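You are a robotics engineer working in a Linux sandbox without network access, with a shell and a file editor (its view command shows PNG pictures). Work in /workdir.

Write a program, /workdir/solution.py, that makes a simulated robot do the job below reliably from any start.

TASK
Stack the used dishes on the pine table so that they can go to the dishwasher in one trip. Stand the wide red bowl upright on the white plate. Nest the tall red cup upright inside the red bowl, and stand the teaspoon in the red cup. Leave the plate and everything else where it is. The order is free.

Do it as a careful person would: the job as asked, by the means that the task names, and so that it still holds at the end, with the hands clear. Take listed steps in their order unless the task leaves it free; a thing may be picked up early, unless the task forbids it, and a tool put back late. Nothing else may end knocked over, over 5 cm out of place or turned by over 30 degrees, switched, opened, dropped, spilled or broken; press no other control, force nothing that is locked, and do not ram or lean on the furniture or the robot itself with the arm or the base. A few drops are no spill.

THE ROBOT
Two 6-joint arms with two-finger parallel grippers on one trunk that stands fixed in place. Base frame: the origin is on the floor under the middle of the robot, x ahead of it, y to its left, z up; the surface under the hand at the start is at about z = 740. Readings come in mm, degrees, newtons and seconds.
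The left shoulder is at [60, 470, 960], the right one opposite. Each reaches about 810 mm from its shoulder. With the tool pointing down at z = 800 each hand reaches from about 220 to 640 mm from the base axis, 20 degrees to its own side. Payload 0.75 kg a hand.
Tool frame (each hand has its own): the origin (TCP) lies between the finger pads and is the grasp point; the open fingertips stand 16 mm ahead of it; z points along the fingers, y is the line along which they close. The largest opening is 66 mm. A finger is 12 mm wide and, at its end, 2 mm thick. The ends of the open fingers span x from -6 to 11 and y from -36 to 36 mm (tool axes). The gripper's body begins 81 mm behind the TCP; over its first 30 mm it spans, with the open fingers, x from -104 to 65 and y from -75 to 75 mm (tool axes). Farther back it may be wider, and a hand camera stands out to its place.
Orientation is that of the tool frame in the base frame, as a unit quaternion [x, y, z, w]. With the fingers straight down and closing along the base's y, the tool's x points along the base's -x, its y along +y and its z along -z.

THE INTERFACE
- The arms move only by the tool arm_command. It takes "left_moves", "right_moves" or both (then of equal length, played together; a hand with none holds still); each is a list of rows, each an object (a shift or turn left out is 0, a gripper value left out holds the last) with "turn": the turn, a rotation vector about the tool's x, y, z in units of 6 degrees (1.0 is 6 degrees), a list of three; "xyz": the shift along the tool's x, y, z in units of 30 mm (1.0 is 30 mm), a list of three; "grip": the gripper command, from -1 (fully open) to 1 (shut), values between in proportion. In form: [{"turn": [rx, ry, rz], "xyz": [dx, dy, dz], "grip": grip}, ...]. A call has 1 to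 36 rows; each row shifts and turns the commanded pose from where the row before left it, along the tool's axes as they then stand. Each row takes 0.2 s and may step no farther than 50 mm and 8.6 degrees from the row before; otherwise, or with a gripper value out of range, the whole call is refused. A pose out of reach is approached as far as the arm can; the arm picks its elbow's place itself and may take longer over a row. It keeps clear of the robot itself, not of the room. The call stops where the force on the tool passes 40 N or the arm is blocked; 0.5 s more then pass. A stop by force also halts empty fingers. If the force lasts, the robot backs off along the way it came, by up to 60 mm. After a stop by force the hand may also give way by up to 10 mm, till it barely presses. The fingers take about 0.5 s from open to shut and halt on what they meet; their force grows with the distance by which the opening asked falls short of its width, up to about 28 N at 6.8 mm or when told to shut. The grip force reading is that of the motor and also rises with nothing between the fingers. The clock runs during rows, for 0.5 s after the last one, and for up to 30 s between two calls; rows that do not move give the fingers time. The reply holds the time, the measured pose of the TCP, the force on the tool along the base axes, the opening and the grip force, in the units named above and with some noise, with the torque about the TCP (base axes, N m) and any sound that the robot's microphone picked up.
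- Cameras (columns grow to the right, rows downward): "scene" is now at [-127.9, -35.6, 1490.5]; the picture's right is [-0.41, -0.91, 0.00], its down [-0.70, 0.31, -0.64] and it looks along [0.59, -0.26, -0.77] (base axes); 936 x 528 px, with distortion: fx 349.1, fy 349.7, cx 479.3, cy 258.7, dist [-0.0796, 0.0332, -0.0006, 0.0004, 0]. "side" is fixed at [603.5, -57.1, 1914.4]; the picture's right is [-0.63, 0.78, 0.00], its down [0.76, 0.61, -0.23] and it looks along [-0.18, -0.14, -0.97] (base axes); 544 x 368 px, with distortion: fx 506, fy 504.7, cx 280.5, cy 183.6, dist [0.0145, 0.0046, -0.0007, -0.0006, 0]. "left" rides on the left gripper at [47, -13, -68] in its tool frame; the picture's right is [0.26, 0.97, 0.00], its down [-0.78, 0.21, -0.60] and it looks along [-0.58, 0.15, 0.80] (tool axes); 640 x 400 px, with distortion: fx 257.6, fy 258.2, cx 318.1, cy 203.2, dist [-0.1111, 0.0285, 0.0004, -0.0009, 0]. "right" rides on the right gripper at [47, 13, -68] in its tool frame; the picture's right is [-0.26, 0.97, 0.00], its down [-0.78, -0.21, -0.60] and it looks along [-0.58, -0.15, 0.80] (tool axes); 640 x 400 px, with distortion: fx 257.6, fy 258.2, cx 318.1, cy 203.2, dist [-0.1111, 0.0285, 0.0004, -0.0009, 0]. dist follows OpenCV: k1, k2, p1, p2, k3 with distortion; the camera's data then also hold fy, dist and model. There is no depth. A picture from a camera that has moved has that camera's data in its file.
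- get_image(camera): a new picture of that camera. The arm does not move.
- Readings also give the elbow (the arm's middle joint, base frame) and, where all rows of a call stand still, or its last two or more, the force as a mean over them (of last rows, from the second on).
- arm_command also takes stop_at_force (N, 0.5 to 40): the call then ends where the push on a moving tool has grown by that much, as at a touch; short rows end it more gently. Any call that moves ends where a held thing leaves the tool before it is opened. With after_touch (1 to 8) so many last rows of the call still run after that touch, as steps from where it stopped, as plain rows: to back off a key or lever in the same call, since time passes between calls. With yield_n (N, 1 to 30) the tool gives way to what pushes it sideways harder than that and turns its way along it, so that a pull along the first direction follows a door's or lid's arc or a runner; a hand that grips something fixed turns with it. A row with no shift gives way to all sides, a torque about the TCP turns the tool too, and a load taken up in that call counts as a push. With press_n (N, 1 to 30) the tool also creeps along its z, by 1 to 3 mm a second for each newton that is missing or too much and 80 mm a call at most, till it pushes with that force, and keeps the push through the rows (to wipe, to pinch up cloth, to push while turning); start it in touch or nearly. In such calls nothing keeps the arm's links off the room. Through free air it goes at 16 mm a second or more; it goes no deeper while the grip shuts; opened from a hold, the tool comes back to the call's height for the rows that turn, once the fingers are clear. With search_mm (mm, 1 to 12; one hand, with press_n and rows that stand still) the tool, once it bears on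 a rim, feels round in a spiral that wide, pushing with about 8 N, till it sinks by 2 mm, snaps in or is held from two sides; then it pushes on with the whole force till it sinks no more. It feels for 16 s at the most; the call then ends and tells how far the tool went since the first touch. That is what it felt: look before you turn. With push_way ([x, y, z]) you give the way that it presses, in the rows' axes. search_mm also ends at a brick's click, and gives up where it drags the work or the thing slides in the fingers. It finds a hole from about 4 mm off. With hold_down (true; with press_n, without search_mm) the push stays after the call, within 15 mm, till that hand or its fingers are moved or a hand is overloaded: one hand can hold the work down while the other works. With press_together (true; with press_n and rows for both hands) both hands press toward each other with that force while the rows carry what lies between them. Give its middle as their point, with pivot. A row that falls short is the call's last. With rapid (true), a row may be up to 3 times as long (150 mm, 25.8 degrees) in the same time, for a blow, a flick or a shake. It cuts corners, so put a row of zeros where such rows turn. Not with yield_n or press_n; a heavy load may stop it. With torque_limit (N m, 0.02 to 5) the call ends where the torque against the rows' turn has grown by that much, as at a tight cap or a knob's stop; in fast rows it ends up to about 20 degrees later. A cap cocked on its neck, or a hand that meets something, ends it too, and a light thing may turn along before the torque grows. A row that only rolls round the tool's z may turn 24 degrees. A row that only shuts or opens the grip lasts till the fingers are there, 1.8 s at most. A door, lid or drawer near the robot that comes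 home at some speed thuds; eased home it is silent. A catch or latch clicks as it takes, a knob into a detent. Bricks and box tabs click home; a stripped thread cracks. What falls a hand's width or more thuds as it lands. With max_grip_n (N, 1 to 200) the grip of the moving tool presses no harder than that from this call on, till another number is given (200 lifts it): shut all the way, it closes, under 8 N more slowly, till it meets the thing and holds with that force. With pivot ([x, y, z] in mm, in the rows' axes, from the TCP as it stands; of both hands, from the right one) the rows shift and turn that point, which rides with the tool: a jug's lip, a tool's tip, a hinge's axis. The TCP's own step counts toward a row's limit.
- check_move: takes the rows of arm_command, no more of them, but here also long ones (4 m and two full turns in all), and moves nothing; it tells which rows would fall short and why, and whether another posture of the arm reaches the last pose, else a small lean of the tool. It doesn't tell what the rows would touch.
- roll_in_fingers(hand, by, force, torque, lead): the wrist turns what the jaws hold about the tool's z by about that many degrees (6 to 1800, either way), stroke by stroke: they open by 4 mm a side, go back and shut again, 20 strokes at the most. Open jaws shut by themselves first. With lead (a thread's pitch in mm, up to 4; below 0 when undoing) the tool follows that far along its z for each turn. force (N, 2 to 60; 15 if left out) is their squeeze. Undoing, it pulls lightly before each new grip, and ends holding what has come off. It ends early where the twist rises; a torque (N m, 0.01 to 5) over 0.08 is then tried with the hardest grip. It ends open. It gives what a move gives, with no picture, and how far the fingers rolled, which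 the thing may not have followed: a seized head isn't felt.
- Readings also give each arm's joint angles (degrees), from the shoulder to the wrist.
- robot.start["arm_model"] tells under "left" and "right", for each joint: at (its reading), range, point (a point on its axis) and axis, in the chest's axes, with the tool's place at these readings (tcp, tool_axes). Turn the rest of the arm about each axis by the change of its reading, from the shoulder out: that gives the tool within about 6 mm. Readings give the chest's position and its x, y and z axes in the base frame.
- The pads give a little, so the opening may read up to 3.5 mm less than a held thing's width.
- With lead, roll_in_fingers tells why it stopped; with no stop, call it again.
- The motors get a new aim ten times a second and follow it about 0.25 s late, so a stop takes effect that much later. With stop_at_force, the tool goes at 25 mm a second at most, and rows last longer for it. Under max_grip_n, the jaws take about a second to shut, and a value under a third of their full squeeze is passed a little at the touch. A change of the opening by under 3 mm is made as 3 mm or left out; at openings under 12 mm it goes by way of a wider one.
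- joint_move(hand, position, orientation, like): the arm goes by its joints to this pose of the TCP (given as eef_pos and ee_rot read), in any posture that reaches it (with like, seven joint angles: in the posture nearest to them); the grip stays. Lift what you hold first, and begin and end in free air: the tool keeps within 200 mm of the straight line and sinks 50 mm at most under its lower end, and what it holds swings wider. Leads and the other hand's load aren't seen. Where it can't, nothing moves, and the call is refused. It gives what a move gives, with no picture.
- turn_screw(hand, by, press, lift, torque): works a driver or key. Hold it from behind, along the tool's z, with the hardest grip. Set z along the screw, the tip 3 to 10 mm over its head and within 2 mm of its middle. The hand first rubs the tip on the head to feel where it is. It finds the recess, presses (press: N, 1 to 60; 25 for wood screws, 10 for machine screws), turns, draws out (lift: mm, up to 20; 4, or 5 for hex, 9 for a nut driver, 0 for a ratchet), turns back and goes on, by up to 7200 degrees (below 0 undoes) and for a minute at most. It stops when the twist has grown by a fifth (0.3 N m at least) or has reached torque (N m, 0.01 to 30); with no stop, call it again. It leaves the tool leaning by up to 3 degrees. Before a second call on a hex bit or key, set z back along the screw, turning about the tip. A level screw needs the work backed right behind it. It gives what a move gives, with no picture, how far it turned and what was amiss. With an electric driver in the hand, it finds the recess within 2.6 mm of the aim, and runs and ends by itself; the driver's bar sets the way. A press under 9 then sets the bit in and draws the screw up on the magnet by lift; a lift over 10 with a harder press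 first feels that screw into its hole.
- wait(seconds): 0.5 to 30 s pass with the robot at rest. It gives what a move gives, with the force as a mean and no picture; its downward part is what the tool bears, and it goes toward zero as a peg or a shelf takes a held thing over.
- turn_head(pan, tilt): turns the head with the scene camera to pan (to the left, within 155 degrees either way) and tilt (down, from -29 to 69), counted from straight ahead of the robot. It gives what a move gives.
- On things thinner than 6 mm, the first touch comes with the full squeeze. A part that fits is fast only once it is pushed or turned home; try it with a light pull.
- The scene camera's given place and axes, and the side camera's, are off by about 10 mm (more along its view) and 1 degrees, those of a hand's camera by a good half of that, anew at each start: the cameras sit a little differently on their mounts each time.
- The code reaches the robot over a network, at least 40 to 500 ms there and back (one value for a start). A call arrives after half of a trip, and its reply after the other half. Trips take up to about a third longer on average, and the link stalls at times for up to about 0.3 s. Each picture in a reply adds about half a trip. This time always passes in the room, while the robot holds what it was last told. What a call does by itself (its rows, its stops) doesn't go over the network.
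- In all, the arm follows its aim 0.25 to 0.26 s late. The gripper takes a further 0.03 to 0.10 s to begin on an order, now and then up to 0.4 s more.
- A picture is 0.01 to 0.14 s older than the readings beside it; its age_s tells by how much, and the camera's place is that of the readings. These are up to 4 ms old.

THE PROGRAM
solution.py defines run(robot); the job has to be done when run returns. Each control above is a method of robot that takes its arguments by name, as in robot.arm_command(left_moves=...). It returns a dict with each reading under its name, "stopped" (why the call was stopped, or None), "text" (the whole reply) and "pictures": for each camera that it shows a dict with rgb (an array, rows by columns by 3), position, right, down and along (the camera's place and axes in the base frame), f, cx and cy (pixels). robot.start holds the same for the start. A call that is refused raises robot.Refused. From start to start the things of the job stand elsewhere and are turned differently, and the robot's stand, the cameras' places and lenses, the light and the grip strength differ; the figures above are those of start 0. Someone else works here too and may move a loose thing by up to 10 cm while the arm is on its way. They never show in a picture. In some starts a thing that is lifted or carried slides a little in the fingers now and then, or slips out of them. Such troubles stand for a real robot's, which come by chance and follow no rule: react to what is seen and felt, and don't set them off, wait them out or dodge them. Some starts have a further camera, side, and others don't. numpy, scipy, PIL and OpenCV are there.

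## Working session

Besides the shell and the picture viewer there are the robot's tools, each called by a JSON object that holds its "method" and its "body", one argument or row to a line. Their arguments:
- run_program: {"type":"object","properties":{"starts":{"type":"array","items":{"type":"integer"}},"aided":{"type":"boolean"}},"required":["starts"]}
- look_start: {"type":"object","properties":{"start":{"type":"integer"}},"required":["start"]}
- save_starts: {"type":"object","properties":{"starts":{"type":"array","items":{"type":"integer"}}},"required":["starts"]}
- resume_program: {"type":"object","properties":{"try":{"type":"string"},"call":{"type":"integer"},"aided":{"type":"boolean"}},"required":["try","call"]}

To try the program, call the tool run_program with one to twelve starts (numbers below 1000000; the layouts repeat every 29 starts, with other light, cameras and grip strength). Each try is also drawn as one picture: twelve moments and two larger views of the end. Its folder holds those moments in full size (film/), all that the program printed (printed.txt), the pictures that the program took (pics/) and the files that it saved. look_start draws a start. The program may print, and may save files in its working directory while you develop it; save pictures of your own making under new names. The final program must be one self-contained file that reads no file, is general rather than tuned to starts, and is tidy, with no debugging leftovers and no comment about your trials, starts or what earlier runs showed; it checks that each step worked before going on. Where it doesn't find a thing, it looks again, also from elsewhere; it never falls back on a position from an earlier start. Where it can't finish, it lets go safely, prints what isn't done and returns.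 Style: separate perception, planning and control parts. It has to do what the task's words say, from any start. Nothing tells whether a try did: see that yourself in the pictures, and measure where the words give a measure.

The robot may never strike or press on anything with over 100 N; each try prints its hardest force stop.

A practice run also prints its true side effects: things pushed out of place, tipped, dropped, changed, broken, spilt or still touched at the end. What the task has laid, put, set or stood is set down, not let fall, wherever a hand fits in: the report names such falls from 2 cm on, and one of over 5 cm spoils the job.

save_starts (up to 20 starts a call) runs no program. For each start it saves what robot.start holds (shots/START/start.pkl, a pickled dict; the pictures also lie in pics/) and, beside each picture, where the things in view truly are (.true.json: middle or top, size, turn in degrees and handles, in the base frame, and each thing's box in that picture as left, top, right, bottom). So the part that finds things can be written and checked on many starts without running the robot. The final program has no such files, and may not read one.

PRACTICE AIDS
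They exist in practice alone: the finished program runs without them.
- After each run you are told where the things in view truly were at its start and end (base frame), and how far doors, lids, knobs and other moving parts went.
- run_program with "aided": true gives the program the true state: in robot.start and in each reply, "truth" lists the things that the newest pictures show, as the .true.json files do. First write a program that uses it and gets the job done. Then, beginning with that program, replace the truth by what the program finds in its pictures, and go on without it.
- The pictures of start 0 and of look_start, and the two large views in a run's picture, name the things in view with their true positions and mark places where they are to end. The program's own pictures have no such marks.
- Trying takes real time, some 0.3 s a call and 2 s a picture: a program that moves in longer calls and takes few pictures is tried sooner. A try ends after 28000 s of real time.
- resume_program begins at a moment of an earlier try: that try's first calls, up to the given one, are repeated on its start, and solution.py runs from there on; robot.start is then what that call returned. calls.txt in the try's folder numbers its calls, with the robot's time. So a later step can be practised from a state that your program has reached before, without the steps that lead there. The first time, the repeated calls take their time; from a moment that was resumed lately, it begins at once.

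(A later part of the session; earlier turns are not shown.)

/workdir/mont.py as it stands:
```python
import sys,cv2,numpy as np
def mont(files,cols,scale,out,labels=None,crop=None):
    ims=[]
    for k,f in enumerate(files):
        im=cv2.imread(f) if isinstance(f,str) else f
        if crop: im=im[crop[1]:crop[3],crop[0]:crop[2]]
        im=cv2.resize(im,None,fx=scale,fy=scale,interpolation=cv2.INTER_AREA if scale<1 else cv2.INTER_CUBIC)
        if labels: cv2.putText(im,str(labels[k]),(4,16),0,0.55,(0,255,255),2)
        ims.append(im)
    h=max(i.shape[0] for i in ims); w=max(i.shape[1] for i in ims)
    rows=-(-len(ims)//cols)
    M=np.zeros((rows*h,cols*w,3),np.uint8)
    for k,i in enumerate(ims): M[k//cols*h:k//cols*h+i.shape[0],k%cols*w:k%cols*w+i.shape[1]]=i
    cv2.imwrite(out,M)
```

View /workdir/v/a.png

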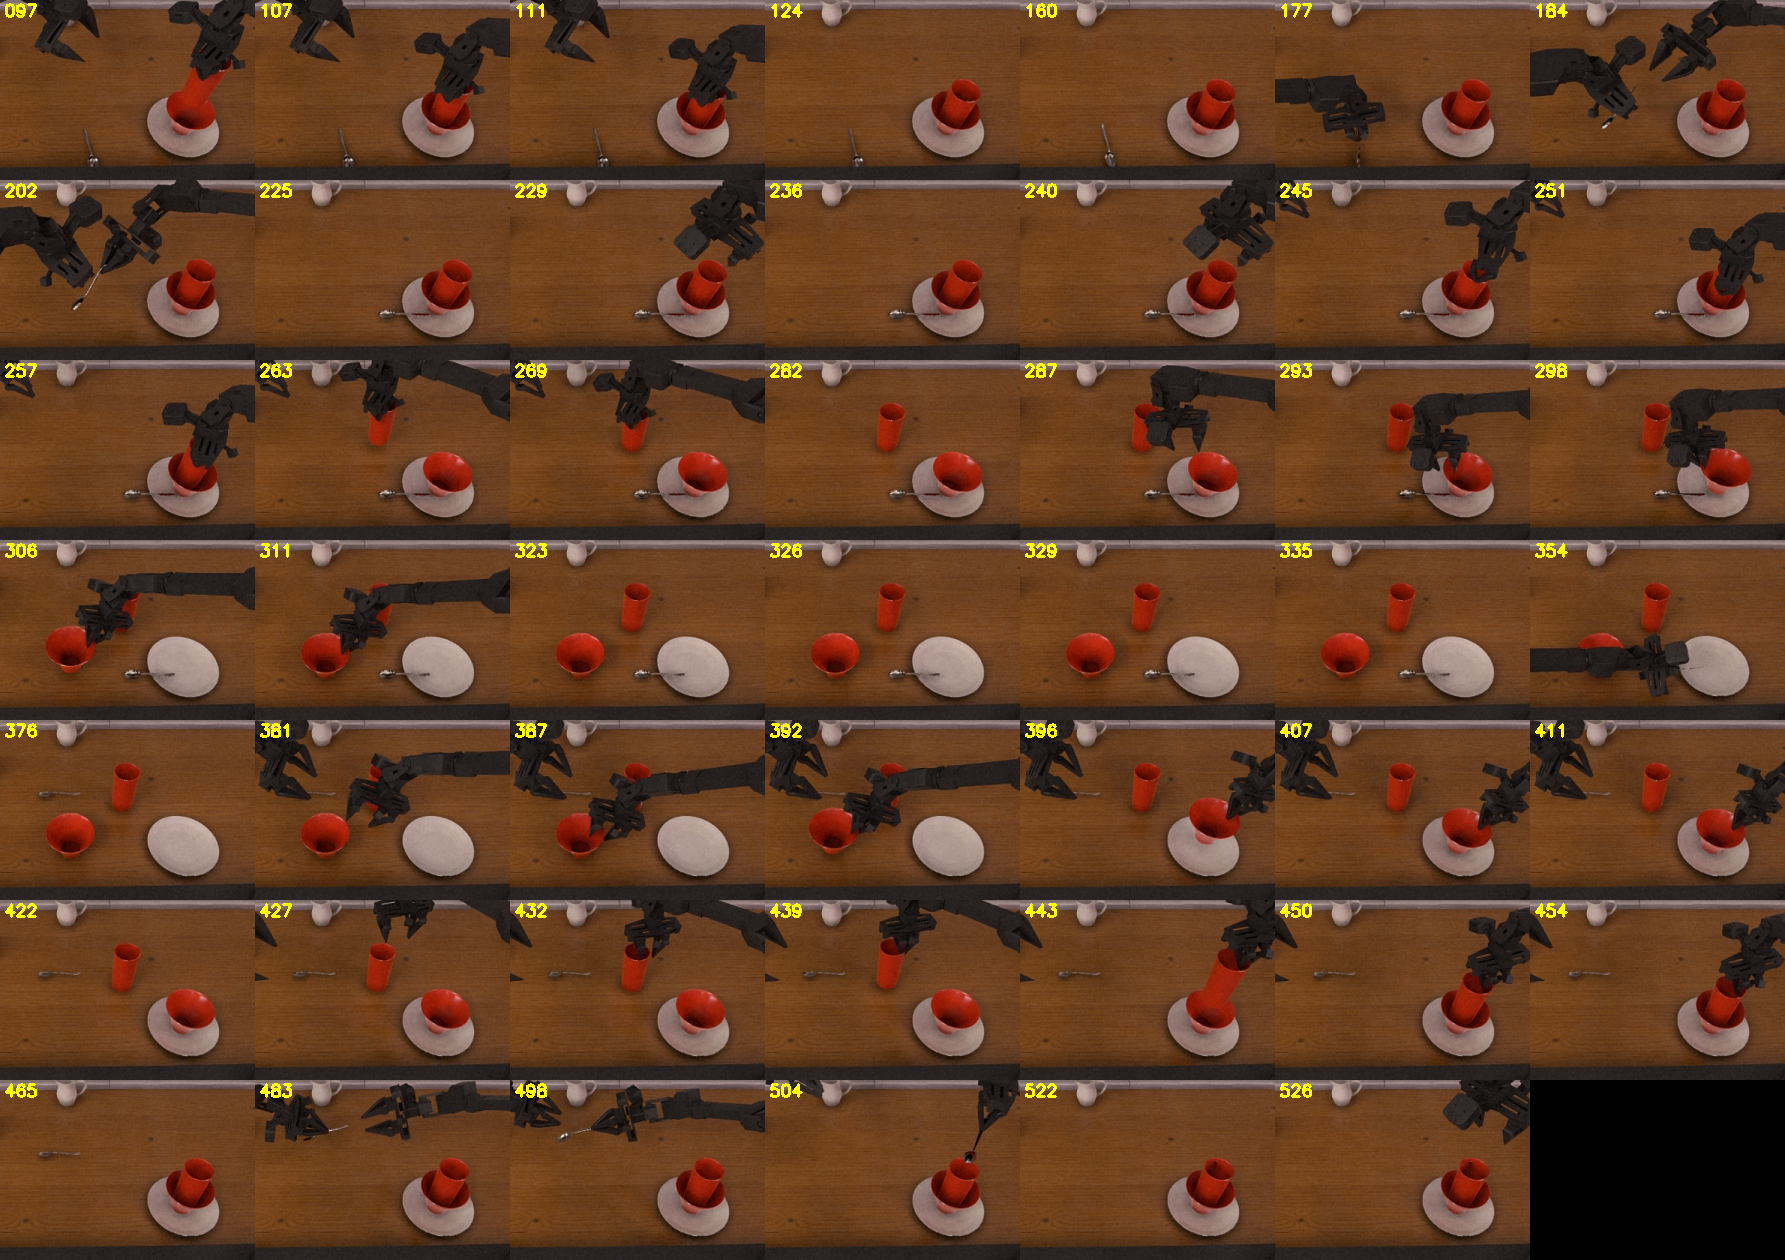

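{"method": "run_program", "body": {
  "starts": [70013,70014,70015,70016,70017,70018,70019,70020,70021,70022,70023,70024]
}}

```text
start 70013: the program ran to its end; ended at 251 s after 181 calls; force stops 0; side effects: none; picture: runs/083_start70013/film.png
truly, at the start (base frame, mm): red bowl middle [589.0, -18.0, 785.0], turned -56.0 degrees; side plate middle [330.0, -145.0, 750.0], turned 85.0 degrees; red cup middle [524.0, -364.0, 813.0], turned -60.0 degrees; teaspoon middle [320.0, 210.0, 747.0], turned -62.0 degrees
truly, at the end (base frame, mm): red bowl middle [331.0, -142.0, 791.0], turned -15.0 degrees; side plate middle [330.0, -145.0, 750.0], turned 85.0 degrees; red cup middle [331.0, -142.0, 840.0], turned -62.0 degrees; teaspoon middle [338.0, -147.0, 838.0], turned 155.0 degrees
Done: the bowl is on the plate, the cup in the bowl and the spoon in the cup.

start 70014: the program ran to its end; ended at 235 s after 181 calls; force stops 0; side effects: none; picture: runs/083_start70014/film.png
truly, at the start (base frame, mm): red bowl middle [613.0, 156.0, 785.0], turned -160.0 degrees; side plate middle [361.0, -16.0, 750.0], turned -95.0 degrees; red cup middle [592.0, -277.0, 813.0], turned 63.0 degrees; teaspoon middle [349.0, 278.0, 747.0], turned 18.0 degrees
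truly, at the end (base frame, mm): red bowl middle [363.0, -19.0, 791.0], turned -172.0 degrees; side plate middle [361.0, -16.0, 750.0], turned -95.0 degrees; red cup middle [363.0, -19.0, 840.0], turned 64.0 degrees; teaspoon middle [368.0, -14.0, 840.0], turned 160.0 degrees
Done: the bowl is on the plate, the cup in the bowl and the spoon in the cup.

start 70015: the program ran to its end; ended at 223 s after 173 calls; force stops 0; side effects: none; picture: runs/083_start70015/film.png
truly, at the start (base frame, mm): red bowl middle [572.0, -128.0, 785.0], turned 157.0 degrees; side plate middle [323.0, -171.0, 750.0], turned -37.0 degrees; red cup middle [341.0, -381.0, 813.0], turned -107.0 degrees; teaspoon middle [310.0, 73.0, 747.0], turned -143.0 degrees
truly, at the end (base frame, mm): red bowl middle [322.0, -172.0, 791.0], turned -147.0 degrees; side plate middle [323.0, -171.0, 750.0], turned -37.0 degrees; red cup middle [322.0, -171.0, 840.0], turned -110.0 degrees; teaspoon middle [311.0, -178.0, 839.0], turned 18.0 degrees
Done: the bowl is on the plate, the cup in the bowl and the spoon in the cup.

start 70016: the program ran to its end; ended at 260 s after 173 calls; force stops 0; side effects: none; picture: runs/083_start70016/film.png
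truly, at the start (base frame, mm): red bowl middle [586.0, -80.0, 785.0], turned -161.0 degrees; side plate middle [292.0, -60.0, 750.0], turned 121.0 degrees; red cup middle [476.0, -337.0, 813.0], turned -40.0 degrees; teaspoon middle [376.0, 142.0, 747.0], turned -9.0 degrees
truly, at the end (base frame, mm): red bowl middle [297.0, -60.0, 791.0], turned -106.0 degrees; side plate middle [292.0, -60.0, 750.0], turned 121.0 degrees; red cup middle [297.0, -60.0, 840.0], turned -37.0 degrees; teaspoon middle [300.0, -75.0, 839.0], turned 69.0 degrees
Done: the bowl is on the plate, the cup in the bowl and the spoon in the cup.

start 70017: the program ran to its end; ended at 220 s after 179 calls; force stops 0; side effects: none; picture: runs/083_start70017/film.png
truly, at the start (base frame, mm): red bowl middle [593.0, 54.0, 785.0], turned -41.0 degrees; side plate middle [287.0, 3.0, 750.0], turned -133.0 degrees; red cup middle [498.0, -161.0, 813.0], turned 52.0 degrees; teaspoon middle [377.0, 226.0, 747.0], turned -179.0 degrees
truly, at the end (base frame, mm): red bowl middle [287.0, -3.0, 791.0], turned -84.0 degrees; side plate middle [287.0, 3.0, 750.0], turned -133.0 degrees; red cup middle [288.0, -3.0, 840.0], turned 60.0 degrees; teaspoon middle [304.0, -5.0, 839.0], turned 143.0 degrees
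Done: the bowl is on the plate, the cup in the bowl and the spoon in the cup.

start 70018: the program ran to its end; ended at 246 s after 212 calls; force stops 0; side effects: none; picture: runs/083_start70018/film.png
truly, at the start (base frame, mm): red bowl middle [650.0, -112.0, 785.0], turned 95.0 degrees; side plate middle [324.0, -283.0, 750.0], turned -180.0 degrees; red cup middle [570.0, -362.0, 813.0], turned -178.0 degrees; teaspoon middle [484.0, 59.0, 747.0], turned 106.0 degrees
truly, at the end (base frame, mm): red bowl middle [323.0, -282.0, 791.0], turned 138.0 degrees; side plate middle [324.0, -283.0, 750.0], turned -180.0 degrees; red cup middle [323.0, -282.0, 840.0], turned 174.0 degrees; teaspoon middle [329.0, -274.0, 838.0], turned -127.0 degrees
Done: the bowl is on the plate, the cup in the bowl and the spoon in the cup.

start 70019: the program ran to its end; ended at 309 s after 184 calls; force stops 0; side effects: none; picture: runs/083_start70019/film.png
truly, at the start (base frame, mm): red bowl middle [663.0, -194.0, 785.0], turned -97.0 degrees; side plate middle [473.0, 6.0, 750.0], turned 85.0 degrees; red cup middle [354.0, -186.0, 813.0], turned -115.0 degrees; teaspoon middle [588.0, 218.0, 747.0], turned -54.0 degrees
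truly, at the end (base frame, mm): red bowl middle [475.0, 8.0, 791.0], turned -94.0 degrees; side plate middle [473.0, 6.0, 750.0], turned 85.0 degrees; red cup middle [475.0, 8.0, 840.0], turned -97.0 degrees; teaspoon middle [479.0, -5.0, 838.0], turned 70.0 degrees
Done: the bowl is on the plate, the cup in the bowl and the spoon in the cup.

start 70020: the program ran to its end; ended at 240 s after 193 calls; force stops 0; side effects: none; picture: runs/083_start70020/film.png
truly, at the start (base frame, mm): red bowl middle [651.0, 154.0, 785.0], turned 88.0 degrees; side plate middle [321.0, 52.0, 750.0], turned 170.0 degrees; red cup middle [577.0, -198.0, 813.0], turned 86.0 degrees; teaspoon middle [391.0, 343.0, 747.0], turned -81.0 degrees
truly, at the end (base frame, mm): red bowl middle [322.0, 51.0, 791.0], turned 49.0 degrees; side plate middle [321.0, 52.0, 750.0], turned 170.0 degrees; red cup middle [322.0, 51.0, 839.0], turned 82.0 degrees; teaspoon middle [319.0, 42.0, 838.0], turned 100.0 degrees
Trying again: the spoon has moved
Done: the bowl is on the plate, the cup in the bowl and the spoon in the cup.

start 70021: the program ran to its end; ended at 212 s after 175 calls; force stops 0; side effects: none; picture: runs/083_start70021/film.png
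truly, at the start (base frame, mm): red bowl middle [620.0, -105.0, 785.0], turned 158.0 degrees; side plate middle [335.0, -316.0, 750.0], turned -176.0 degrees; red cup middle [652.0, -294.0, 813.0], turned 133.0 degrees; teaspoon middle [477.0, 43.0, 747.0], turned 148.0 degrees
truly, at the end (base frame, mm): red bowl middle [335.0, -316.0, 791.0], turned -138.0 degrees; side plate middle [335.0, -316.0, 750.0], turned -176.0 degrees; red cup middle [335.0, -316.0, 840.0], turned 144.0 degrees; teaspoon middle [348.0, -319.0, 839.0], turned 174.0 degrees
Done: the bowl is on the plate, the cup in the bowl and the spoon in the cup.

start 70022: the program ran to its end; ended at 281 s after 220 calls; force stops 0; side effects: none; picture: runs/083_start70022/film.png
truly, at the start (base frame, mm): red bowl middle [566.0, 231.0, 785.0], turned -179.0 degrees; side plate middle [390.0, 18.0, 750.0], turned -92.0 degrees; red cup middle [587.0, -166.0, 813.0], turned 78.0 degrees; teaspoon middle [424.0, 257.0, 747.0], turned -79.0 degrees
truly, at the end (base frame, mm): red bowl middle [389.0, 16.0, 791.0], turned 171.0 degrees; side plate middle [390.0, 18.0, 750.0], turned -92.0 degrees; red cup middle [389.0, 16.0, 840.0], turned 96.0 degrees; teaspoon middle [402.0, 9.0, 839.0], turned 134.0 degrees
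Trying again: the left arm stopped: stopped in row 20 (left hand): the held thing left the tool; the commanded pose is now the measured one
Done: the bowl is on the plate, the cup in the bowl and the spoon in the cup.

start 70023: the program ran to its end; ended at 225 s after 178 calls; force stops 0; side effects: none; picture: runs/083_start70023/film.png
truly, at the start (base frame, mm): red bowl middle [548.0, 65.0, 785.0], turned -91.0 degrees; side plate middle [324.0, -196.0, 750.0], turned -99.0 degrees; red cup middle [611.0, -190.0, 813.0], turned 166.0 degrees; teaspoon middle [312.0, 53.0, 747.0], turned -135.0 degrees
truly, at the end (base frame, mm): red bowl middle [326.0, -200.0, 791.0], turned -90.0 degrees; side plate middle [324.0, -196.0, 750.0], turned -99.0 degrees; red cup middle [327.0, -200.0, 840.0], turned 165.0 degrees; teaspoon middle [332.0, -214.0, 839.0], turned 118.0 degrees
Done: the bowl is on the plate, the cup in the bowl and the spoon in the cup.

start 70024: the program ran to its end; ended at 999 s after 563 calls; force stops 0; side effects: none; picture: runs/083_start70024/film.png
truly, at the start (base frame, mm): red bowl middle [580.0, -147.0, 785.0], turned 132.0 degrees; side plate middle [321.0, -305.0, 750.0], turned 94.0 degrees; red cup middle [501.0, -423.0, 813.0], turned -155.0 degrees; teaspoon middle [363.0, 46.0, 747.0], turned 42.0 degrees
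truly, at the end (base frame, mm): red bowl middle [322.0, -303.0, 791.0], turned -85.0 degrees; side plate middle [321.0, -305.0, 750.0], turned 94.0 degrees; red cup middle [322.0, -305.0, 840.0], turned -157.0 degrees; teaspoon middle [328.0, -302.0, 837.0], turned -121.0 degrees
Trying again: the right hand has lost its load
Trying again: the spoon is not in sight
Trying again: the spoon is not in sight
Trying again: the spoon is not in sight
Trying again: the spoon is not in sight
Done: the bowl is on the plate, the cup in the bowl and the spoon in the cup.
```

```bash
cd /workdir && python3 - <<'E'
from mont import mont
import glob,cv2
fs=sorted(glob.glob('runs/083_start70024/pics/*_scene.png'))
print(len(fs),[f.split('/')[-1][:3] for f in fs])
fs=fs[15:]
mont(fs,8,0.65,'v/a.png',[f.split('/')[-1][:3] for f in fs],crop=(380,110,760,390))
E
ls runs/083_start70024/pics | grep png | sed -n '45,130p' | tr '\n' ' '
```

```text
66 ['000', '005', '022', '028', '036', '042', '047', '056', '060', '074', '080', '087', '092', '096', '105', '110', '123', '144', '159', '168', '171', '177', '195', '199', '223', '227', '251', '255', '260', '266', '271', '277', '283', '295', '300', '306', '311', '318', '324', '336', '339', '344', '350', '356', '360', '369', '373', '384', '389', '395', '401', '405', '412', '416', '427', '431', '453', '457', '479', '483', '532', '550', '564', '570', '591', '595']
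106_left.png 107_right.png 110_scene.png 111_left.png 112_right.png 123_scene.png 124_left.png 125_right.png 128_left.png 132_left.png 144_scene.png 145_left.png 146_right.png 159_scene.png 160_left.png 161_right.png 168_scene.png 169_left.png 170_right.png 171_scene.png 172_left.png 173_right.png 177_scene.png 178_left.png 179_right.png 195_scene.png 196_left.png 197_right.png 199_scene.png 200_right.png 203_left.png 207_right.png 210_left.png 214_right.png 217_left.png 221_right.png 223_scene.png 224_left.png 225_right.png 227_scene.png 228_right.png 231_left.png 235_right.png 238_left.png 242_right.png 245_left.png 249_right.png 251_scene.png 252_left.png 253_right.png 255_scene.png 256_right.png 260_scene.png 261_right.png 266_scene.png 267_right.png 271_scene.png 272_left.png 273_right.png 277_scene.png 278_left.png 279_right.png 283_scene.png 284_left.png 285_right.png 295_scene.png 296_left.png 297_right.png 300_scene.png 301_right.png 306_scene.png 307_right.png 311_scene.png 312_left.png 313_right.png 318_scene.png 319_left.png 320_right.png 324_scene.png 325_left.png 326_right.png 336_scene.png 337_left.png 338_right.png 339_scene.png 340_left.png 
```

View /workdir/v/a.png

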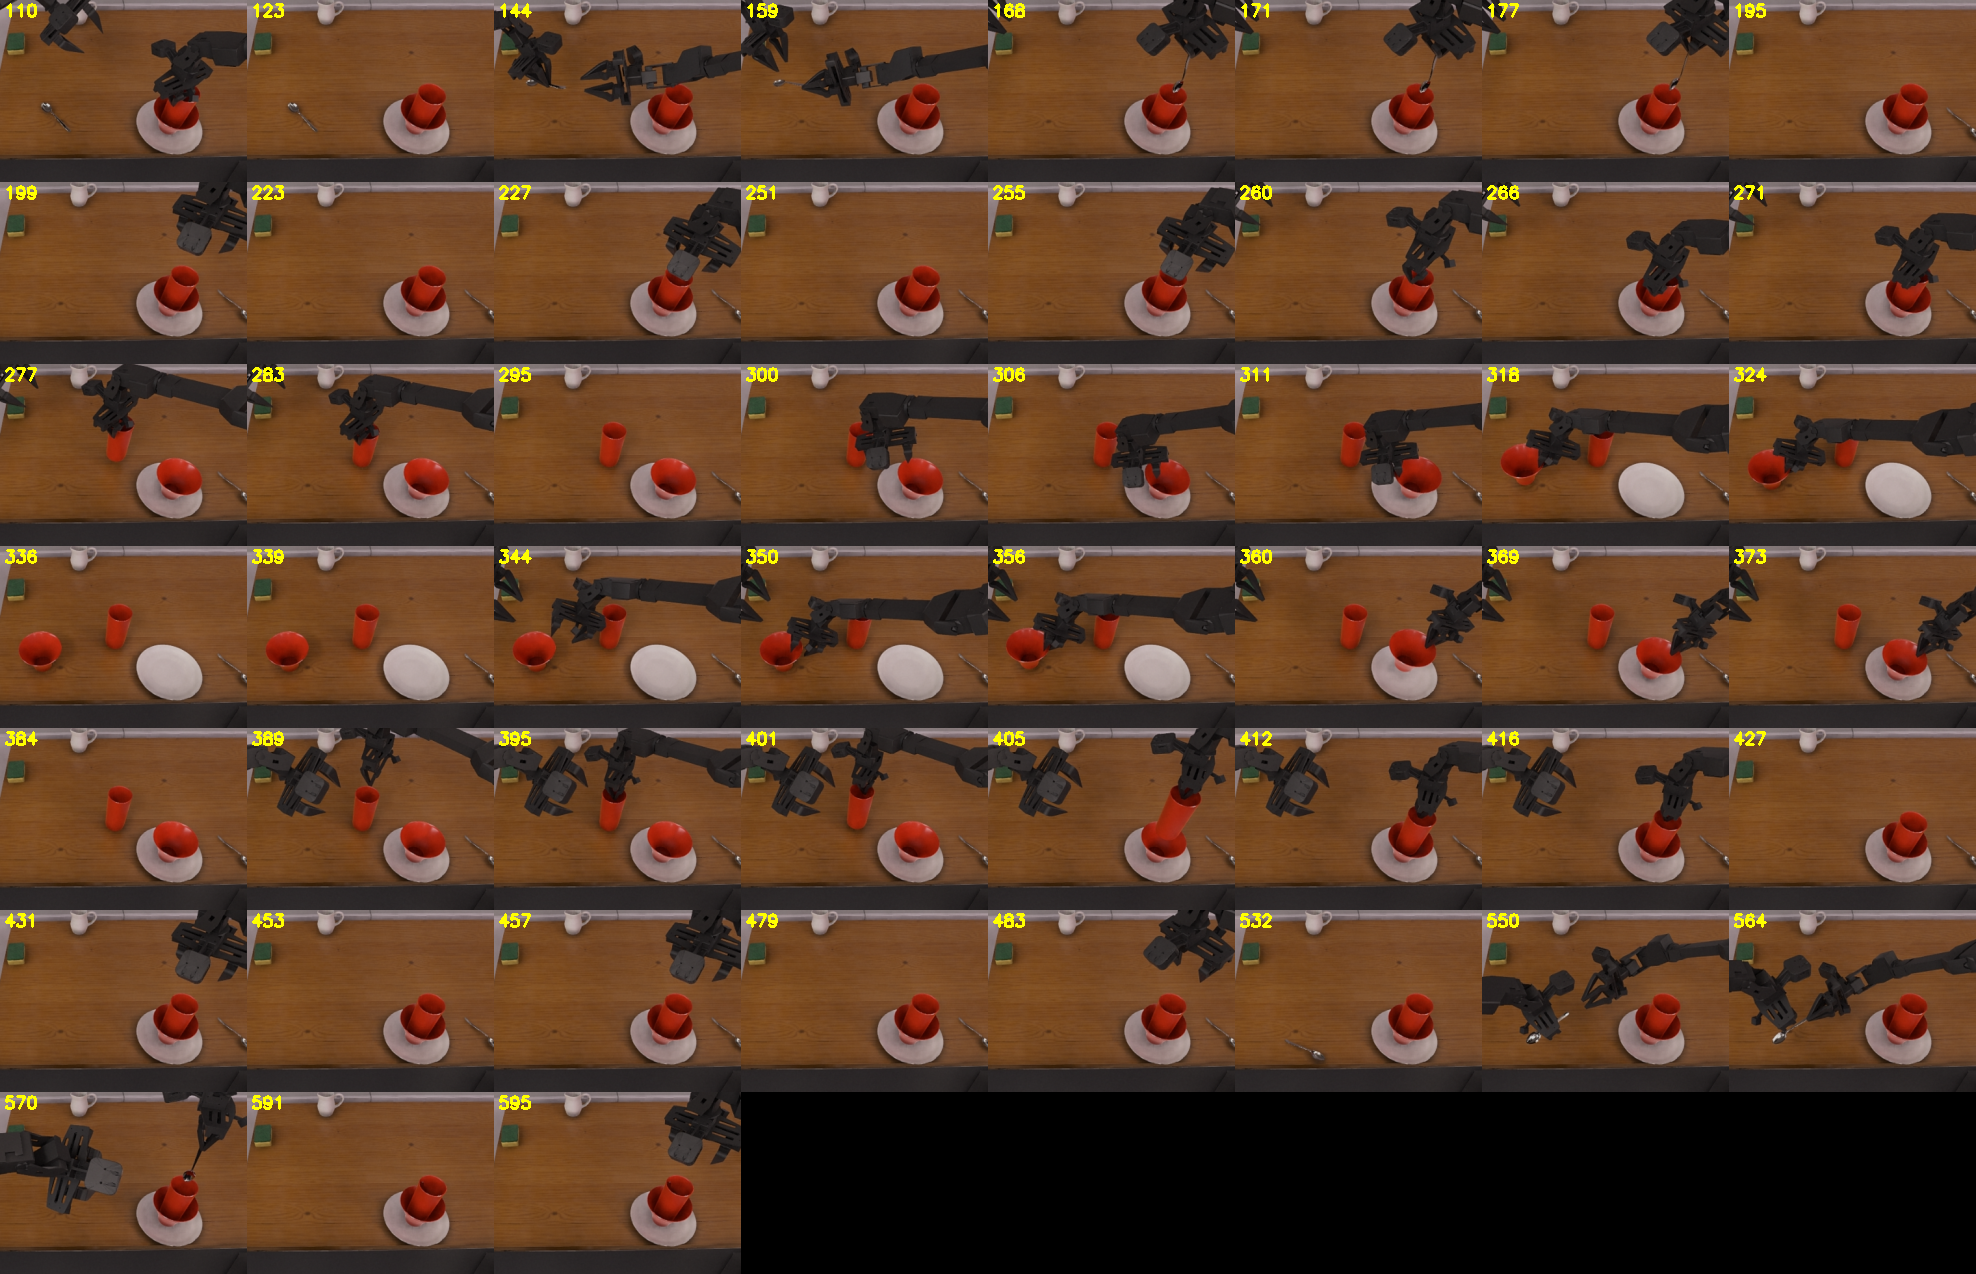

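```bash
cd /workdir && awk '/^FLOOR_PLAN|^def witnesses/{f=1} f' src/p2_perception.py | sed -n 1,330p; cat lib.py | head -80
```

```text
FLOOR_PLAN = grid(np.arange(170, 1000, 10), span(800, 10), [TABLE_Z]).reshape(83, -1, 3)


def witnesses(views, points, dishes):
    """For each point: how many views show bare wood behind it, and how many something unknown."""
    votes = np.zeros((2,) + points.shape[:-1])
    for view in views:
        known = np.max([view.maps["robot"], view.maps["red"]] + [view.silhouette(dish, 8) for dish in dishes], 0)
        pixels = view.project(points)
        wood = sample(view.maps["wood"], pixels) > 0.5
        votes += wood, ~wood & (sample(known, pixels) < 0.3) & view.shows(pixels)
    return votes


def find_table(wood, unknown, dishes):
    """For each cell of the floor plan, how far it lies inside the table's edge."""
    top = (wood >= 3) & (wood > 2 * unknown)
    if not top.any():
        raise Trouble("the table is not in view")
    for dish in dishes:  # what a dish hides joins the wood on either side of it
        top |= np.linalg.norm((FLOOR_PLAN - dish.foot)[..., :2], axis=-1) < dish.shape.rim + 20
    top = cv2.morphologyEx(top.astype(np.uint8), cv2.MORPH_OPEN, np.ones((5, 5)))
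    outlines, _ = cv2.findContours(top, cv2.RETR_EXTERNAL, cv2.CHAIN_APPROX_SIMPLE)
    table = cv2.fillConvexPoly(0 * top, cv2.convexHull(max(outlines, key=cv2.contourArea)), 1)
    return 10 * cv2.distanceTransform(np.pad(table, 1), cv2.DIST_L2, 5)[1:-1, 1:-1]


def find_clutter(views, table, dishes):
    """Points that fill the other things on the table: what two views show and none sees through."""
    cells = FLOOR_PLAN + np.arange(20, 121, 10)[:, None, None, None] * Z
    wood, unknown = witnesses(views, cells, dishes)
    filled = ((wood == 0) & (unknown >= 2) & (table > 0)).astype(np.uint8)
    filled = np.array([cv2.morphologyEx(level, cv2.MORPH_OPEN, np.ones((3, 3))) for level in filled])
    filled[2:] = np.cumprod(filled[2:], 0)  # nothing floats
    return cKDTree(cells[filled > 0]) if filled.any() else None


# ---- The spoon: a thin steel thing that differs from the even ground on both sides ---

SPOON_SEEN = 0.28  # the least likeness that counts as a sight of the spoon


def spoon_likeness(view, poses, margin):
    """How well a spoon in each of the poses agrees with a view; margin (mm) is the slack allowed."""
    x = np.r_[2:96:6, 100:139:4]
    half, z = resample(SPOON[:, 1:], SPOON[:, 0], x).T
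    seen = inverse(view.pose) @ poses
    centres = carry(seen, np.c_[x, 0 * x, z])
    pixels = view.pixels(centres)
    along = unit(pixels[..., -1:, :] - pixels[..., :1, :])
    across = along[..., ::-1] * [1, -1]
    scale = view.focus[0] / np.maximum(centres[..., 2:], 1)
    width = np.abs(np.sum((view.pixels(carry(seen, np.c_[x, half, z])) - pixels) * across, -1, keepdims=True))
    width = np.maximum(width, 0.3 * half[:, None] * scale)

    def tone(at):
        return sample(view.maps["tone"], at)

    def gap(a, b):
        return np.tanh(np.hypot(a[..., 0] - b[..., 0], a[..., 1] - b[..., 1]))

    def ground(edge, outward, scale):
        """The tone just outside an edge, and how even the ground is there."""
        near, far = (tone(edge + outward * ((margin + 3 * k) * scale + 1.5 * (k + 1))) for k in (0, 1))
        return near, ramp(gap(near, far), 0.9, 0.25)

    left, left_even = ground(pixels - width * across, -across, scale)
    right, right_even = ground(pixels + width * across, across, scale)
    inner = [tone(pixels + sign * 0.6 * width * across) for sign in (-1, 1)]
    on_grey = left[..., 2] * right[..., 2]  # there it also counts where it mirrors a red dish
    sides = sum((a[..., 2] + on_grey * a[..., 3]) * np.minimum(gap(a, left), gap(a, right)) for a in inner) / 2
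    sides *= np.minimum(left_even, right_even)
    tips, tip_scale, outward = pixels[..., [0, -1], :], scale[..., [0, -1], :], along * [[-1], [1]]
    beyond, even = ground(tips + 2 * tip_scale * outward, outward, tip_scale)
    ends = tone(tips)[..., 2] * gap(tone(tips), beyond) * even
    weights = np.concatenate([view.shows(pixels, 6), 1.5 * view.shows(tips, 6)], -1)
    return np.sum(np.concatenate([sides, ends], -1) * weights, -1) / np.maximum(weights.sum(-1), 0.7 * len(x))


def lying_spoon(rows, plate=None):
    """Poses of a spoon at rest, from the place of its middle and its heading; it may lie on the plate."""
    rows = np.asarray(rows, float)
    pose = shift(rows * [1, 1, 0] + TABLE_Z * Z) @ turn(Z, rows[..., 2])
    if plate is not None:
        x, pitches = np.arange(0, SPOON_TIP[0] + 1, 5), span(16, 2)
        half, z = resample(SPOON[:, 1:], SPOON[:, 0], x).T
        along, underside = x - SPOON_MIDDLE[0], z - np.where(x > 100, 0.69 * half, 2)
        out = np.linalg.norm((carry(pose, along[:, None] * X) - plate.foot)[..., :2], axis=-1)
        ground = np.interp(out, [PLATE.floor_radius, PLATE.rim, PLATE.rim + 1], [PLATE.floor_height, PLATE.height, 0])
        lifts = np.stack([(ground - underside + np.radians(pitch) * along).max(-1) for pitch in pitches], -1)
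        lowest = np.argmin(lifts - np.radians(pitches) * (SPOON_BALANCE - SPOON_MIDDLE[0]), -1)
        pose = pose @ shift(np.take_along_axis(lifts, lowest[..., None], -1) * Z) @ turn(Y, pitches[lowest])
    return pose @ shift(-SPOON_MIDDLE)


def lying_likeness(view, poses, plate, margin):
    """The likeness of a spoon at rest; unlike the table's edge, it has wood or the plate on both sides.

    On the pale and even plate, steel stands out less, and less is needed.
    """
    flanks = np.array([carry(poses, SPOON * [1, sign, 0] + 12 * sign * Y) for sign in (-1, 1)])
    on_plate = np.linalg.norm((flanks - plate.foot)[..., :2], axis=-1) < PLATE.rim
    pixels = view.project(flanks)
    ground = np.where(on_plate, sample(view.maps["white"], pixels), sample(view.maps["wood"], pixels))
    weight = ramp(ground.mean(-1).min(0), 0.1, 0.35) * (1 + 0.8 * on_plate.all(0).mean(-1) ** 2)
    return weight * spoon_likeness(view, poses, margin)


def refine_spoon(views, pose, plate, reach):
    """The best pose of a spoon that lies within reach (mm, degrees) of the given one, and its likeness."""
    def score(margin):
        def judge(rows):
            poses = lying_spoon(rows, plate)
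            return sum(lying_likeness(view, poses, plate, margin) for view in views)
        return judge

    row = np.r_[carry(pose, SPOON_MIDDLE[None])[0, :2], np.degrees(np.arctan2(pose[1, 0], pose[0, 0]))]
    changes = grid(*[span(reach, 3)] * 3)
    row = row + changes[np.argmax(score(3.0)(row + changes) - 0.004 * np.linalg.norm(changes, axis=1))]
    for margin, step in ((2.0, 1.5), (0.7, 1.0)):
        row, value = climb(score(margin), row, [step] * 3, 2)
    return lying_spoon(row, plate), value


def turned_round(pose):
    return pose @ shift(2 * SPOON_MIDDLE) @ turn(Z, 180)


def confirm_spoon(views, pose, plate, reach):
    """As refine_spoon, but with no likeness if the spoon rather lies the other way round or farther along."""
    found, score = refine_spoon(views, pose, plate, reach)
    slid = found @ shift(np.outer(np.r_[-100:-15:4, 16:101:4], X))
    slid = slid[np.argmax(sum(lying_likeness(view, slid, plate, 2.0) for view in views))]
    rivals = refine_spoon(views, turned_round(pose), plate, reach)[1], 0.9 * refine_spoon(views, slid, plate, 3)[1]
    return found, score if score > max(rivals) else 0.0


def odd_spots(view, table, plate):
    """Places that may be the spoon's bowl: grey spots on the table in reach, and dim ones on the plate."""
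    cells = cv2.resize(FLOOR_PLAN, None, fx=2.5, fy=2.5) + 10 * Z
    in_reach = (cells[..., 0] > PLATFORM_FRONT) & (np.hypot(cells[..., 0], np.abs(cells[..., 1]) - 250) < 850)
    on_table = cv2.resize(cv2.dilate(table, np.ones((9, 9))), None, fx=2.5, fy=2.5) > 0
    on_plate = np.linalg.norm((cells - plate.foot)[..., :2], axis=-1) < PLATE.rim
    pixels = view.project(cells + 8 * Z * on_plate[..., None])
    tone, wood, white = (sample(view.maps[name], pixels) for name in ("tone", "wood", "white"))
    spots = []
    for layer, ground, region, count in ((tone[..., 2], wood, on_table & in_reach, 15), (-white, white, on_plate, 5)):
        spot = cv2.GaussianBlur(layer, (0, 0), 2) - cv2.GaussianBlur(layer, (0, 0), 6)
        spot *= (spot == cv2.dilate(spot, np.ones((9, 9)))) & (cv2.blur(ground, (25, 25)) > 0.3) & region
        spots += list(cells.reshape(-1, 3)[np.argsort(-spot, axis=None)[:count]])
    return np.array(spots)


def find_spoon(views, table, plate, doubted=()):
    """The pose of the lying spoon and its likeness, trying it in every direction from every odd spot.

    Doubted poses count for less.
    """
    def trust(poses):
        points = carry(poses, spoon_points())
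        near = [np.linalg.norm(points - carry(pose, spoon_points()), axis=-1).max(-1) < 30 for pose in doubted]
        return (points[..., 0].mean(-1) > PLATFORM_FRONT) * 0.7 ** sum(near)

    spots = np.concatenate([odd_spots(view, table, plate) for view in views]) * [1, 1, 0]
    poses = lying_spoon(spots[:, None] + np.c_[circle(-48, 0, 120)[:, :2], np.arange(0, 360, 3)], plate)
    scores = [trust(poses) * lying_likeness(view, poses, plate, 5.0) for view in views]
    guesses = {(k, np.argmax(score[k])) for score in (*scores, sum(scores)) for k in np.argsort(-score.max(1))[:3]}
    fits = sorted((refine_spoon(views, poses[guess], plate, 9) for guess in sorted(guesses)), key=lambda fit: -fit[1])
    fits += [refine_spoon(views, turned_round(pose), plate, 12) for pose, _ in fits[:3]]
    return max(((pose, trust(pose) * score) for pose, score in fits), key=lambda found: found[1])


def find_held_spoon(views, tool, grip):
    """How the tool holds the spoon, which may have swung and slid between the pads, and its likeness."""
    along = inverse(grip)[:3, 0]
    across = unit(np.cross(along, Y))

    def held(rows):
        """From its turns in and out of the pads' plane, and its shifts along, across and out of it."""
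        swing, slide = spin(rows[:, :2] @ [Y, across]), shift(rows[:, 2:] @ [along, across, Y])
        return shift(PINCH) @ swing @ slide @ shift(-PINCH) @ inverse(grip)

    def score(margin):
        return lambda rows: sum(spoon_likeness(view, tool @ held(rows), margin) for view in views) \
            - np.abs(rows) @ [0.008, 0.02, 0.012, 0.009, 0.02]

    trials = grid(span(24, 3), span(6, 3), span(15, 5), span(12, 3), [0])
    fits = [climb(score(1.5), row, [1, 1, 2, 1.5, 1], 2) for row in trials[np.argsort(-score(3.0)(trials))[:3]]]
    row, value = max(fits, key=lambda fit: fit[1])
    return inverse(held(row[None])[0]), value


def find_pinch(views, tool, grip, edgewise):
    """How the tool holds the spoon by its edges or its faces, which may have rolled there from the given grip."""
    along = carry(grip, PINCH[None])[0, 0]
    axis = unit(spoon_axis(along + 12) - spoon_axis(along - 12))
    normals = np.outer([1, -1], Y if edgewise else np.cross(axis, Y))
    rolls = sorted(np.degrees(np.arctan2(np.cross(grip[:3, 1], normals) @ axis, normals @ grip[:3, 1])), key=abs)
    guesses = [twist_about(spoon_axis(along), np.r_[roll * axis, 0, 0, 0]) @ grip for roll in rolls]
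    fits = [find_held_spoon(views, tool, guess) for guess in guesses]
    seen, score = fits[np.argmax([score - 0.001 * abs(roll) for (_, score), roll in zip(fits, rolls)])]
    return seen if score > SPOON_SEEN else guesses[0]


def floor_cover(view, cup):
    """How much of the cup's dark floor is covered; a spoon there mirrors the bright wall. None if hidden."""
    floor = grid(span(CUP.floor_radius, 2), span(CUP.floor_radius, 2), [CUP.floor_height])
    floor = floor[np.hypot(*floor[:, :2].T) < CUP.floor_radius - 5]
    eye = cup.local(view.eye)
    at_mouth = floor + (eye - floor) * (CUP.height - CUP.floor_height) / (eye[2] - CUP.floor_height)
    in_sight = np.hypot(*at_mouth[:, :2].T) < CUP.rim - 6
    if in_sight.mean() < 0.6:
        return None
    red = sample(view.image[..., 0], view.project(carry(cup.pose, floor[in_sight])))
    return np.mean(red > 1.6 * np.percentile(red, 25) + 8)


import sys,pickle,json,time,glob,os
from mont import mont
_src=''.join(open(f).read() for f in sorted(glob.glob('/workdir/src/p[1-9]_*.py')))
open('/tmp/_all.py','w').write(_src)
exec(compile(_src,'/tmp/_all.py','exec'))
np.set_printoptions(suppress=True,precision=1,linewidth=220)
NM={'side plate':PLATE,'red bowl':BOWL,'red cup':CUP}
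def start(n): return pickle.load(open(f'/workdir/shots/{n}/start.pkl','rb'))
def truth(n):
    th={}
    for f in glob.glob(f'/workdir/shots/{n}/pics/*.true.json'):
        for t in json.load(open(f))['things']: th[t['name']]=t
    return th
def readT(r,side):
    T=np.eye(4); T[:3,:3]=Rotation.from_quat(r[side+'_ee_rot']).as_matrix(); T[:3,3]=r[side+'_eef_pos']; return T
def bgr(v): return np.ascontiguousarray(v.image[:,:,::-1].astype(np.uint8))
def dots(im,px,col=(0,255,0),s=1,r=1):
    for p in np.reshape(px,(-1,2)):
        if np.all(np.abs(p)<5000): cv2.circle(im,(int((p[0]+.5)*s*16-8),int((p[1]+.5)*s*16-8)),int(r*16),col,-1,cv2.LINE_AA,4)
SH={s.name:s for s in (PLATE,BOWL,CUP)}
def rundir(n): return sorted(glob.glob(f'/workdir/runs/{int(n):03d}_*'))[0] if str(n).isdigit() else glob.glob(f'/workdir/runs/{n}*')[0]
class Run:
    def __init__(s,n):
        s.dir=rundir(n); d=pickle.load(open(s.dir+'/log.pkl','rb')); s.log=d['log']; s.kin={k:Kinematics(d['model'][k],np.array(d['chest'])) for k in SIDES}
    def rig(s,i):
        r=Rig(s.kin); r.state=s.log[i]['state'].copy(); r.information=s.log[i]['info'].copy(); return r
    def view(s,i):
        l=s.log[i]; v=View(l['cam'],dict(l['pic'],rgb=cv2.imdecode(l['png'],1)[:,:,::-1]),l['q'].get(l['cam'])); s.body(i).place(v); v.n=i; return v
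    def body(s,i):
        import types
        b=Body.__new__(Body); b.rig=s.rig(i); l=s.log[i]
        b.arms={k:types.SimpleNamespace(joints=l['q'][k],opening=l['w'][k],pose=b.rig.hand_pose(k,l['q'][k])) for k in SIDES}; return b
    def groups(s,word='fit'):
        import re
        for line in open(s.dir+'/out.txt'):
            m=re.search(r'   '+word+r" (\[.*?\])",line)
            if m: yield [int(x[1:]) for x in eval(m.group(1))],line
    def truth(s,i): return {t['name'].split()[-1]:t for t in s.log[i]['truth'] or []}
    def draw(s,i,sc=1,over=True):
        l=s.log[i]; v=s.view(i); im=cv2.resize(bgr(v),None,fx=sc,fy=sc,interpolation=cv2.INTER_CUBIC)
        if 'pose' in l and over:
            v.pose=l['pose']
            for n,T in l.get('dishes',[]):
                d=Dish(SH[n],T); dots(im,v.project(carry(T,outline(d.shape,d.local(v.eye))[0][::2])),(0,255,0) if n!='cup' else (255,255,0),sc,.8)
            if l.get('spoon') is not None: dots(im,v.project(carry(l['spoon'],spoon_points())),(255,0,255),sc,.7)
        return im
    def show(s,idx,cols=3,sc=1,out='/workdir/v/a.png',over=True):
        ims=[]
        for i in idx:
            im=s.draw(i,sc,over)
            if s.log[i]['cam']=='scene': im=im[int(40*sc):int(440*sc),int(150*sc):int(790*sc)]
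            ims.append(im)
        mont(ims,cols,1,out,[f"{i} {s.log[i]['cam']} t{s.log[i]['t']:.0f}" for i in idx])
def crop(r,i,point,half,sc,over=True):
    im=r.draw(i,sc,over); v=r.view(i); c=((v.project(np.array(point,float))+.5)*sc).astype(int); h=int(half*sc)
    im=cv2.copyMakeBorder(im,2000,2000,2000,2000,cv2.BORDER_CONSTANT); c=np.clip(c,-1000,3500)+2000
    return im[c[1]-h:c[1]+h,c[0]-h:c[0]+h].copy()
def crops(r,idx,point,half=70,sc=3,cols=3,over=True):
    mont([crop(r,i,point,half,sc,over) for i in idx],cols,1,'/workdir/v/a.png',[f"{i} {r.log[i]['cam']}" for i in idx])
```

```bash
cd /workdir && python3 - <<'E'
from mont import mont
a='runs/083_start70024/pics/'
fs=[a+f+'.png' for f in ('195_scene','196_left','197_right','200_right','207_right','221_right','177_scene','178_left','179_right')]
import cv2
ims=[]
for f in fs:
    im=cv2.imread(f)
    if 'scene' in f: im=cv2.resize(im[50:450,296:936],(640,400),interpolation=cv2.INTER_CUBIC)
    ims.append(im)
mont(ims,3,0.9,'v/a.png',[f.split('/')[-1] for f in fs])
E
cat src/dev.py | head -70; ls *.py; cat runs/083_start70024/pics/197_right.json | head -c 900
```

```text
# ---------------- development wrapper (not part of the final program) ----------------
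import pickle, sys, traceback, time as _time
_run = run
def run(robot):
    np.set_printoptions(suppress=True, precision=1, linewidth=220)
    out = open('out.txt', 'w'); G = globals(); LOG = []; state = {}
    real_print = print
    def log(*a): real_print(f"[{state['body'].readings['t']:6.1f}]" if 'body' in state else '', *a, file=out, flush=True)
    G['log'] = log
    G['print'] = lambda *a: (real_print(*a), log('PRINT', *a))
    def wrap(owner, name, after=None, before=None):
        f = getattr(owner, name) if not isinstance(owner, dict) else owner[name]
        def g(*a, **k):
            if before: before(*a, **k)
            r = f(*a, **k)
            if after: after(r, *a, **k)
            return r
        if isinstance(owner, dict): owner[name] = g
        else: setattr(owner, name, g)
    wrap(Body, '__init__', after=lambda r, s, *a: state.update(body=s))
    def look(self, camera):
        r = self.robot.get_image(camera=camera); picture = r['pictures'][camera]
        view = View(camera, picture, self.arms[camera].joints if camera in SIDES else None); self.place(view)
        view.n = len(LOG); state['truth'] = r.get('truth')
        pic = {k: v for k, v in picture.items() if k != 'rgb'}
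        LOG.append(dict(cam=camera, pic=pic, png=cv2.imencode('.png', np.asarray(picture['rgb'])[:, :, ::-1])[1], q={s: a.joints for s, a in self.arms.items()}, w={s: a.opening for s, a in self.arms.items()},
                        truth=r.get('truth'), state=self.rig.state.copy(), info=self.rig.information.copy(), t=self.readings['t']))
        return view
    Body.look = look
    def fitted(r, rig, views, dishes, *a, **k):
        tr = {t['name'].split()[-1]: t for t in state.get('truth') or []}
        txt = ''
        for d, c in zip(*r):
            txt += f" | {d.shape.name} {d.foot} t{d.tilt:.1f} {c[0]:.0f}/{c[1]:.0f}"
            if d.shape.name in tr: t = tr[d.shape.name]; txt += f" err{d.pose[:3, 3] + d.pose[:3, 2] * d.shape.height / 2 - t['centre']} T{t.get('tilt')}"
        log('   fit', [(v.camera[0] + str(v.n)) for v in views], 'L' if rig.state is not state.get('old') else '-', txt); state['old'] = rig.state
        for v in views: LOG[v.n].update(pose=v.pose, dishes=[(d.shape.name, d.pose) for d in r[0]], guess=[(d.shape.name, d.pose, d.doubt) for d in dishes])
    wrap(Rig, 'fit', after=fitted)
    def moved(r, arm, way, pace):
        aim = arm.body.rig.hand_pose(arm.side, arm.command - arm.trim); m = inverse(aim) @ arm.pose
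        log(f"      {arm.side[0]} pace{pace:.0f} at", arm.pose[:3, 3], 'off', arm.pose[:3, 3] - aim[:3, 3], f"{np.linalg.norm(rotvec_of(m)):.1f}deg", 'F', arm.reading('contact_force'), 'w', arm.opening)
    wrap(Arm, 'follow', after=moved)
    wrap(Arm, 'grip', after=lambda r, arm, w, **k: log(f"   {arm.side} grip {w} ->", arm.opening, arm.reading('grip_force'), arm.pose[:3, 3], 'F', arm.reading('contact_force')))
    def spoon_txt(pose):
        t = [t for t in state.get('truth') or [] if t['name'] == 'teaspoon']
        c = carry(pose, np.array([[70, 0, 7.]]))[0]
        return f"{c} yaw {np.degrees(np.arctan2(pose[1, 0], pose[0, 0])):.0f} z {carry(pose, spoon_points())[:, 2].min():.0f}" + (f" err{c - t[0]['centre']} T{t[0]['yaw'], t[0]['tilt'], t[0]['foot_top_z']}" if t else '')
    def mark(views, pose):
        for v in views: LOG[v.n].update(spoon=pose, pose=v.pose)
    def found(r, views, *a):
        if r[0] is not None and sys._getframe(2).f_code.co_name not in ('find_spoon', 'confirm_spoon', '<genexpr>', '<listcomp>'): log('   spoon', [(v.camera[0] + str(v.n)) for v in views], f'{r[1]:.2f}', spoon_txt(r[0])); mark(views, r[0])
    wrap(G, 'find_spoon', after=found); wrap(G, 'confirm_spoon', after=found)
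    def heldf(r, views, tool, grip, *a):
        log('   held', [(v.camera[0] + str(v.n)) for v in views], f'{r[1]:.2f}', spoon_txt(tool @ inverse(r[0])), 'change', rotvec_of(grip @ inverse(r[0])), 'hold', carry(r[0], PINCH[None])[0]); mark(views, tool @ inverse(r[0]))
        for v in views: LOG[v.n].update(tool=tool, grip=grip)
    wrap(G, 'find_held_spoon', after=heldf)
    wrap(G, 'floor_cover', after=lambda r, v, cup: log('   within', [v.camera[0] + str(v.n)], r and round(r, 2), f'off axis {angle_between(v.eye - cup.foot - 146 * Z, Z):.0f}'))
    wrap(Arm, 'touch_down', after=lambda r, arm: log('   touch', arm.pose[:3, 3], arm.reading('contact_force'), 'tips', carry(arm.pose, finger_points(arm.opening))[:, 2].min().round(1)))
    wrap(Trouble, '__init__', before=lambda s, *a: log('TROUBLE', *a))
    for name in [n for n in vars(Job) if callable(vars(Job)[n]) and not n.startswith('_') and n not in ('look', 'travel', 'see_dishes', 'check_hold', 'take_hold', 'holds', 'part_hands', 'seen_grip')]:
        wrap(Job, name, before=lambda s, *a, name=name, **k: log(name, *[getattr(x, 'name', x) for x in a if isinstance(x, (str, Shape, int, float))]))
    if 'dev_hooks' in G: G['dev_hooks'](wrap, log, LOG, state)
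    t0 = _time.time()
    try: _run(robot)
    except Exception: log(traceback.format_exc()); real_print('CRASH', traceback.format_exc()[-900:])
    finally:
        log('real time', round(_time.time() - t0), 'pictures', len(LOG))
        pickle.dump(dict(log=LOG, model=robot.start['arm_model'], chest=robot.start['chest position']), open('log.pkl', 'wb'))
calib.py
calib2.py
calib3.py
e1.py
e2.py
e3.py
e80.py
e81.py
e82.py
ed.py
final_046.py
final_052.py
final_055.py
final_064.py
final_066.py
final_074.py
final_079.py
good_021_dev.py
lib.py
lst.py
mk_scenes.py
mont.py
show.py
solution.py
t1.py
t10.py
t11.py
t12.py
t13.py
t14.py
t15.py
t16.py
t17.py
t18.py
t19.py
t2.py
t20.py
t21.py
t22.py
t23.py
t24.py
t25.py
t26.py
t27.py
t28.py
t29.py
t3.py
t30.py
t31.py
t32.py
t33.py
t34.py
t4.py
t40.py
t41.py
t42.py
t43.py
t44.py
t45.py
t46.py
t47.py
t48.py
t49.py
t5.py
t50.py
t51.py
t52.py
t53.py
t54.py
t55.py
t56.py
t57.py
t58.py
t59.py
t6.py
t60.py
t61.py
t61s.py
t62.py
t7.py
t70.py
t71.py
t72.py
t73.py
t74.py
t75.py
t76.py
t8.py
t80.py
t81.py
t82.py
t83.py
t9.py
t_drop.py
t_far.py
t_far2.py
t_far3.py
t_far4.py
t_odd.py
t_rel.py
t_rel2.py
t_ways.py
unused.py
v1.py
v2.py
v3.py
{"position": [295.8, -495.2, 1137.0], "right": [-0.9071, 0.4108, 0.0925], "down": [0.3033, 0.4852, 0.8202], "along": [0.2921, 0.7719, -0.5646], "f": 257.6, "cx": 318.1, "cy": 203.2, "fy": 258.2, "dist": [-0.1111, 0.0285, 0.0004, -0.0009, 0], "model": "radial", "age_s": 0.042}
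```

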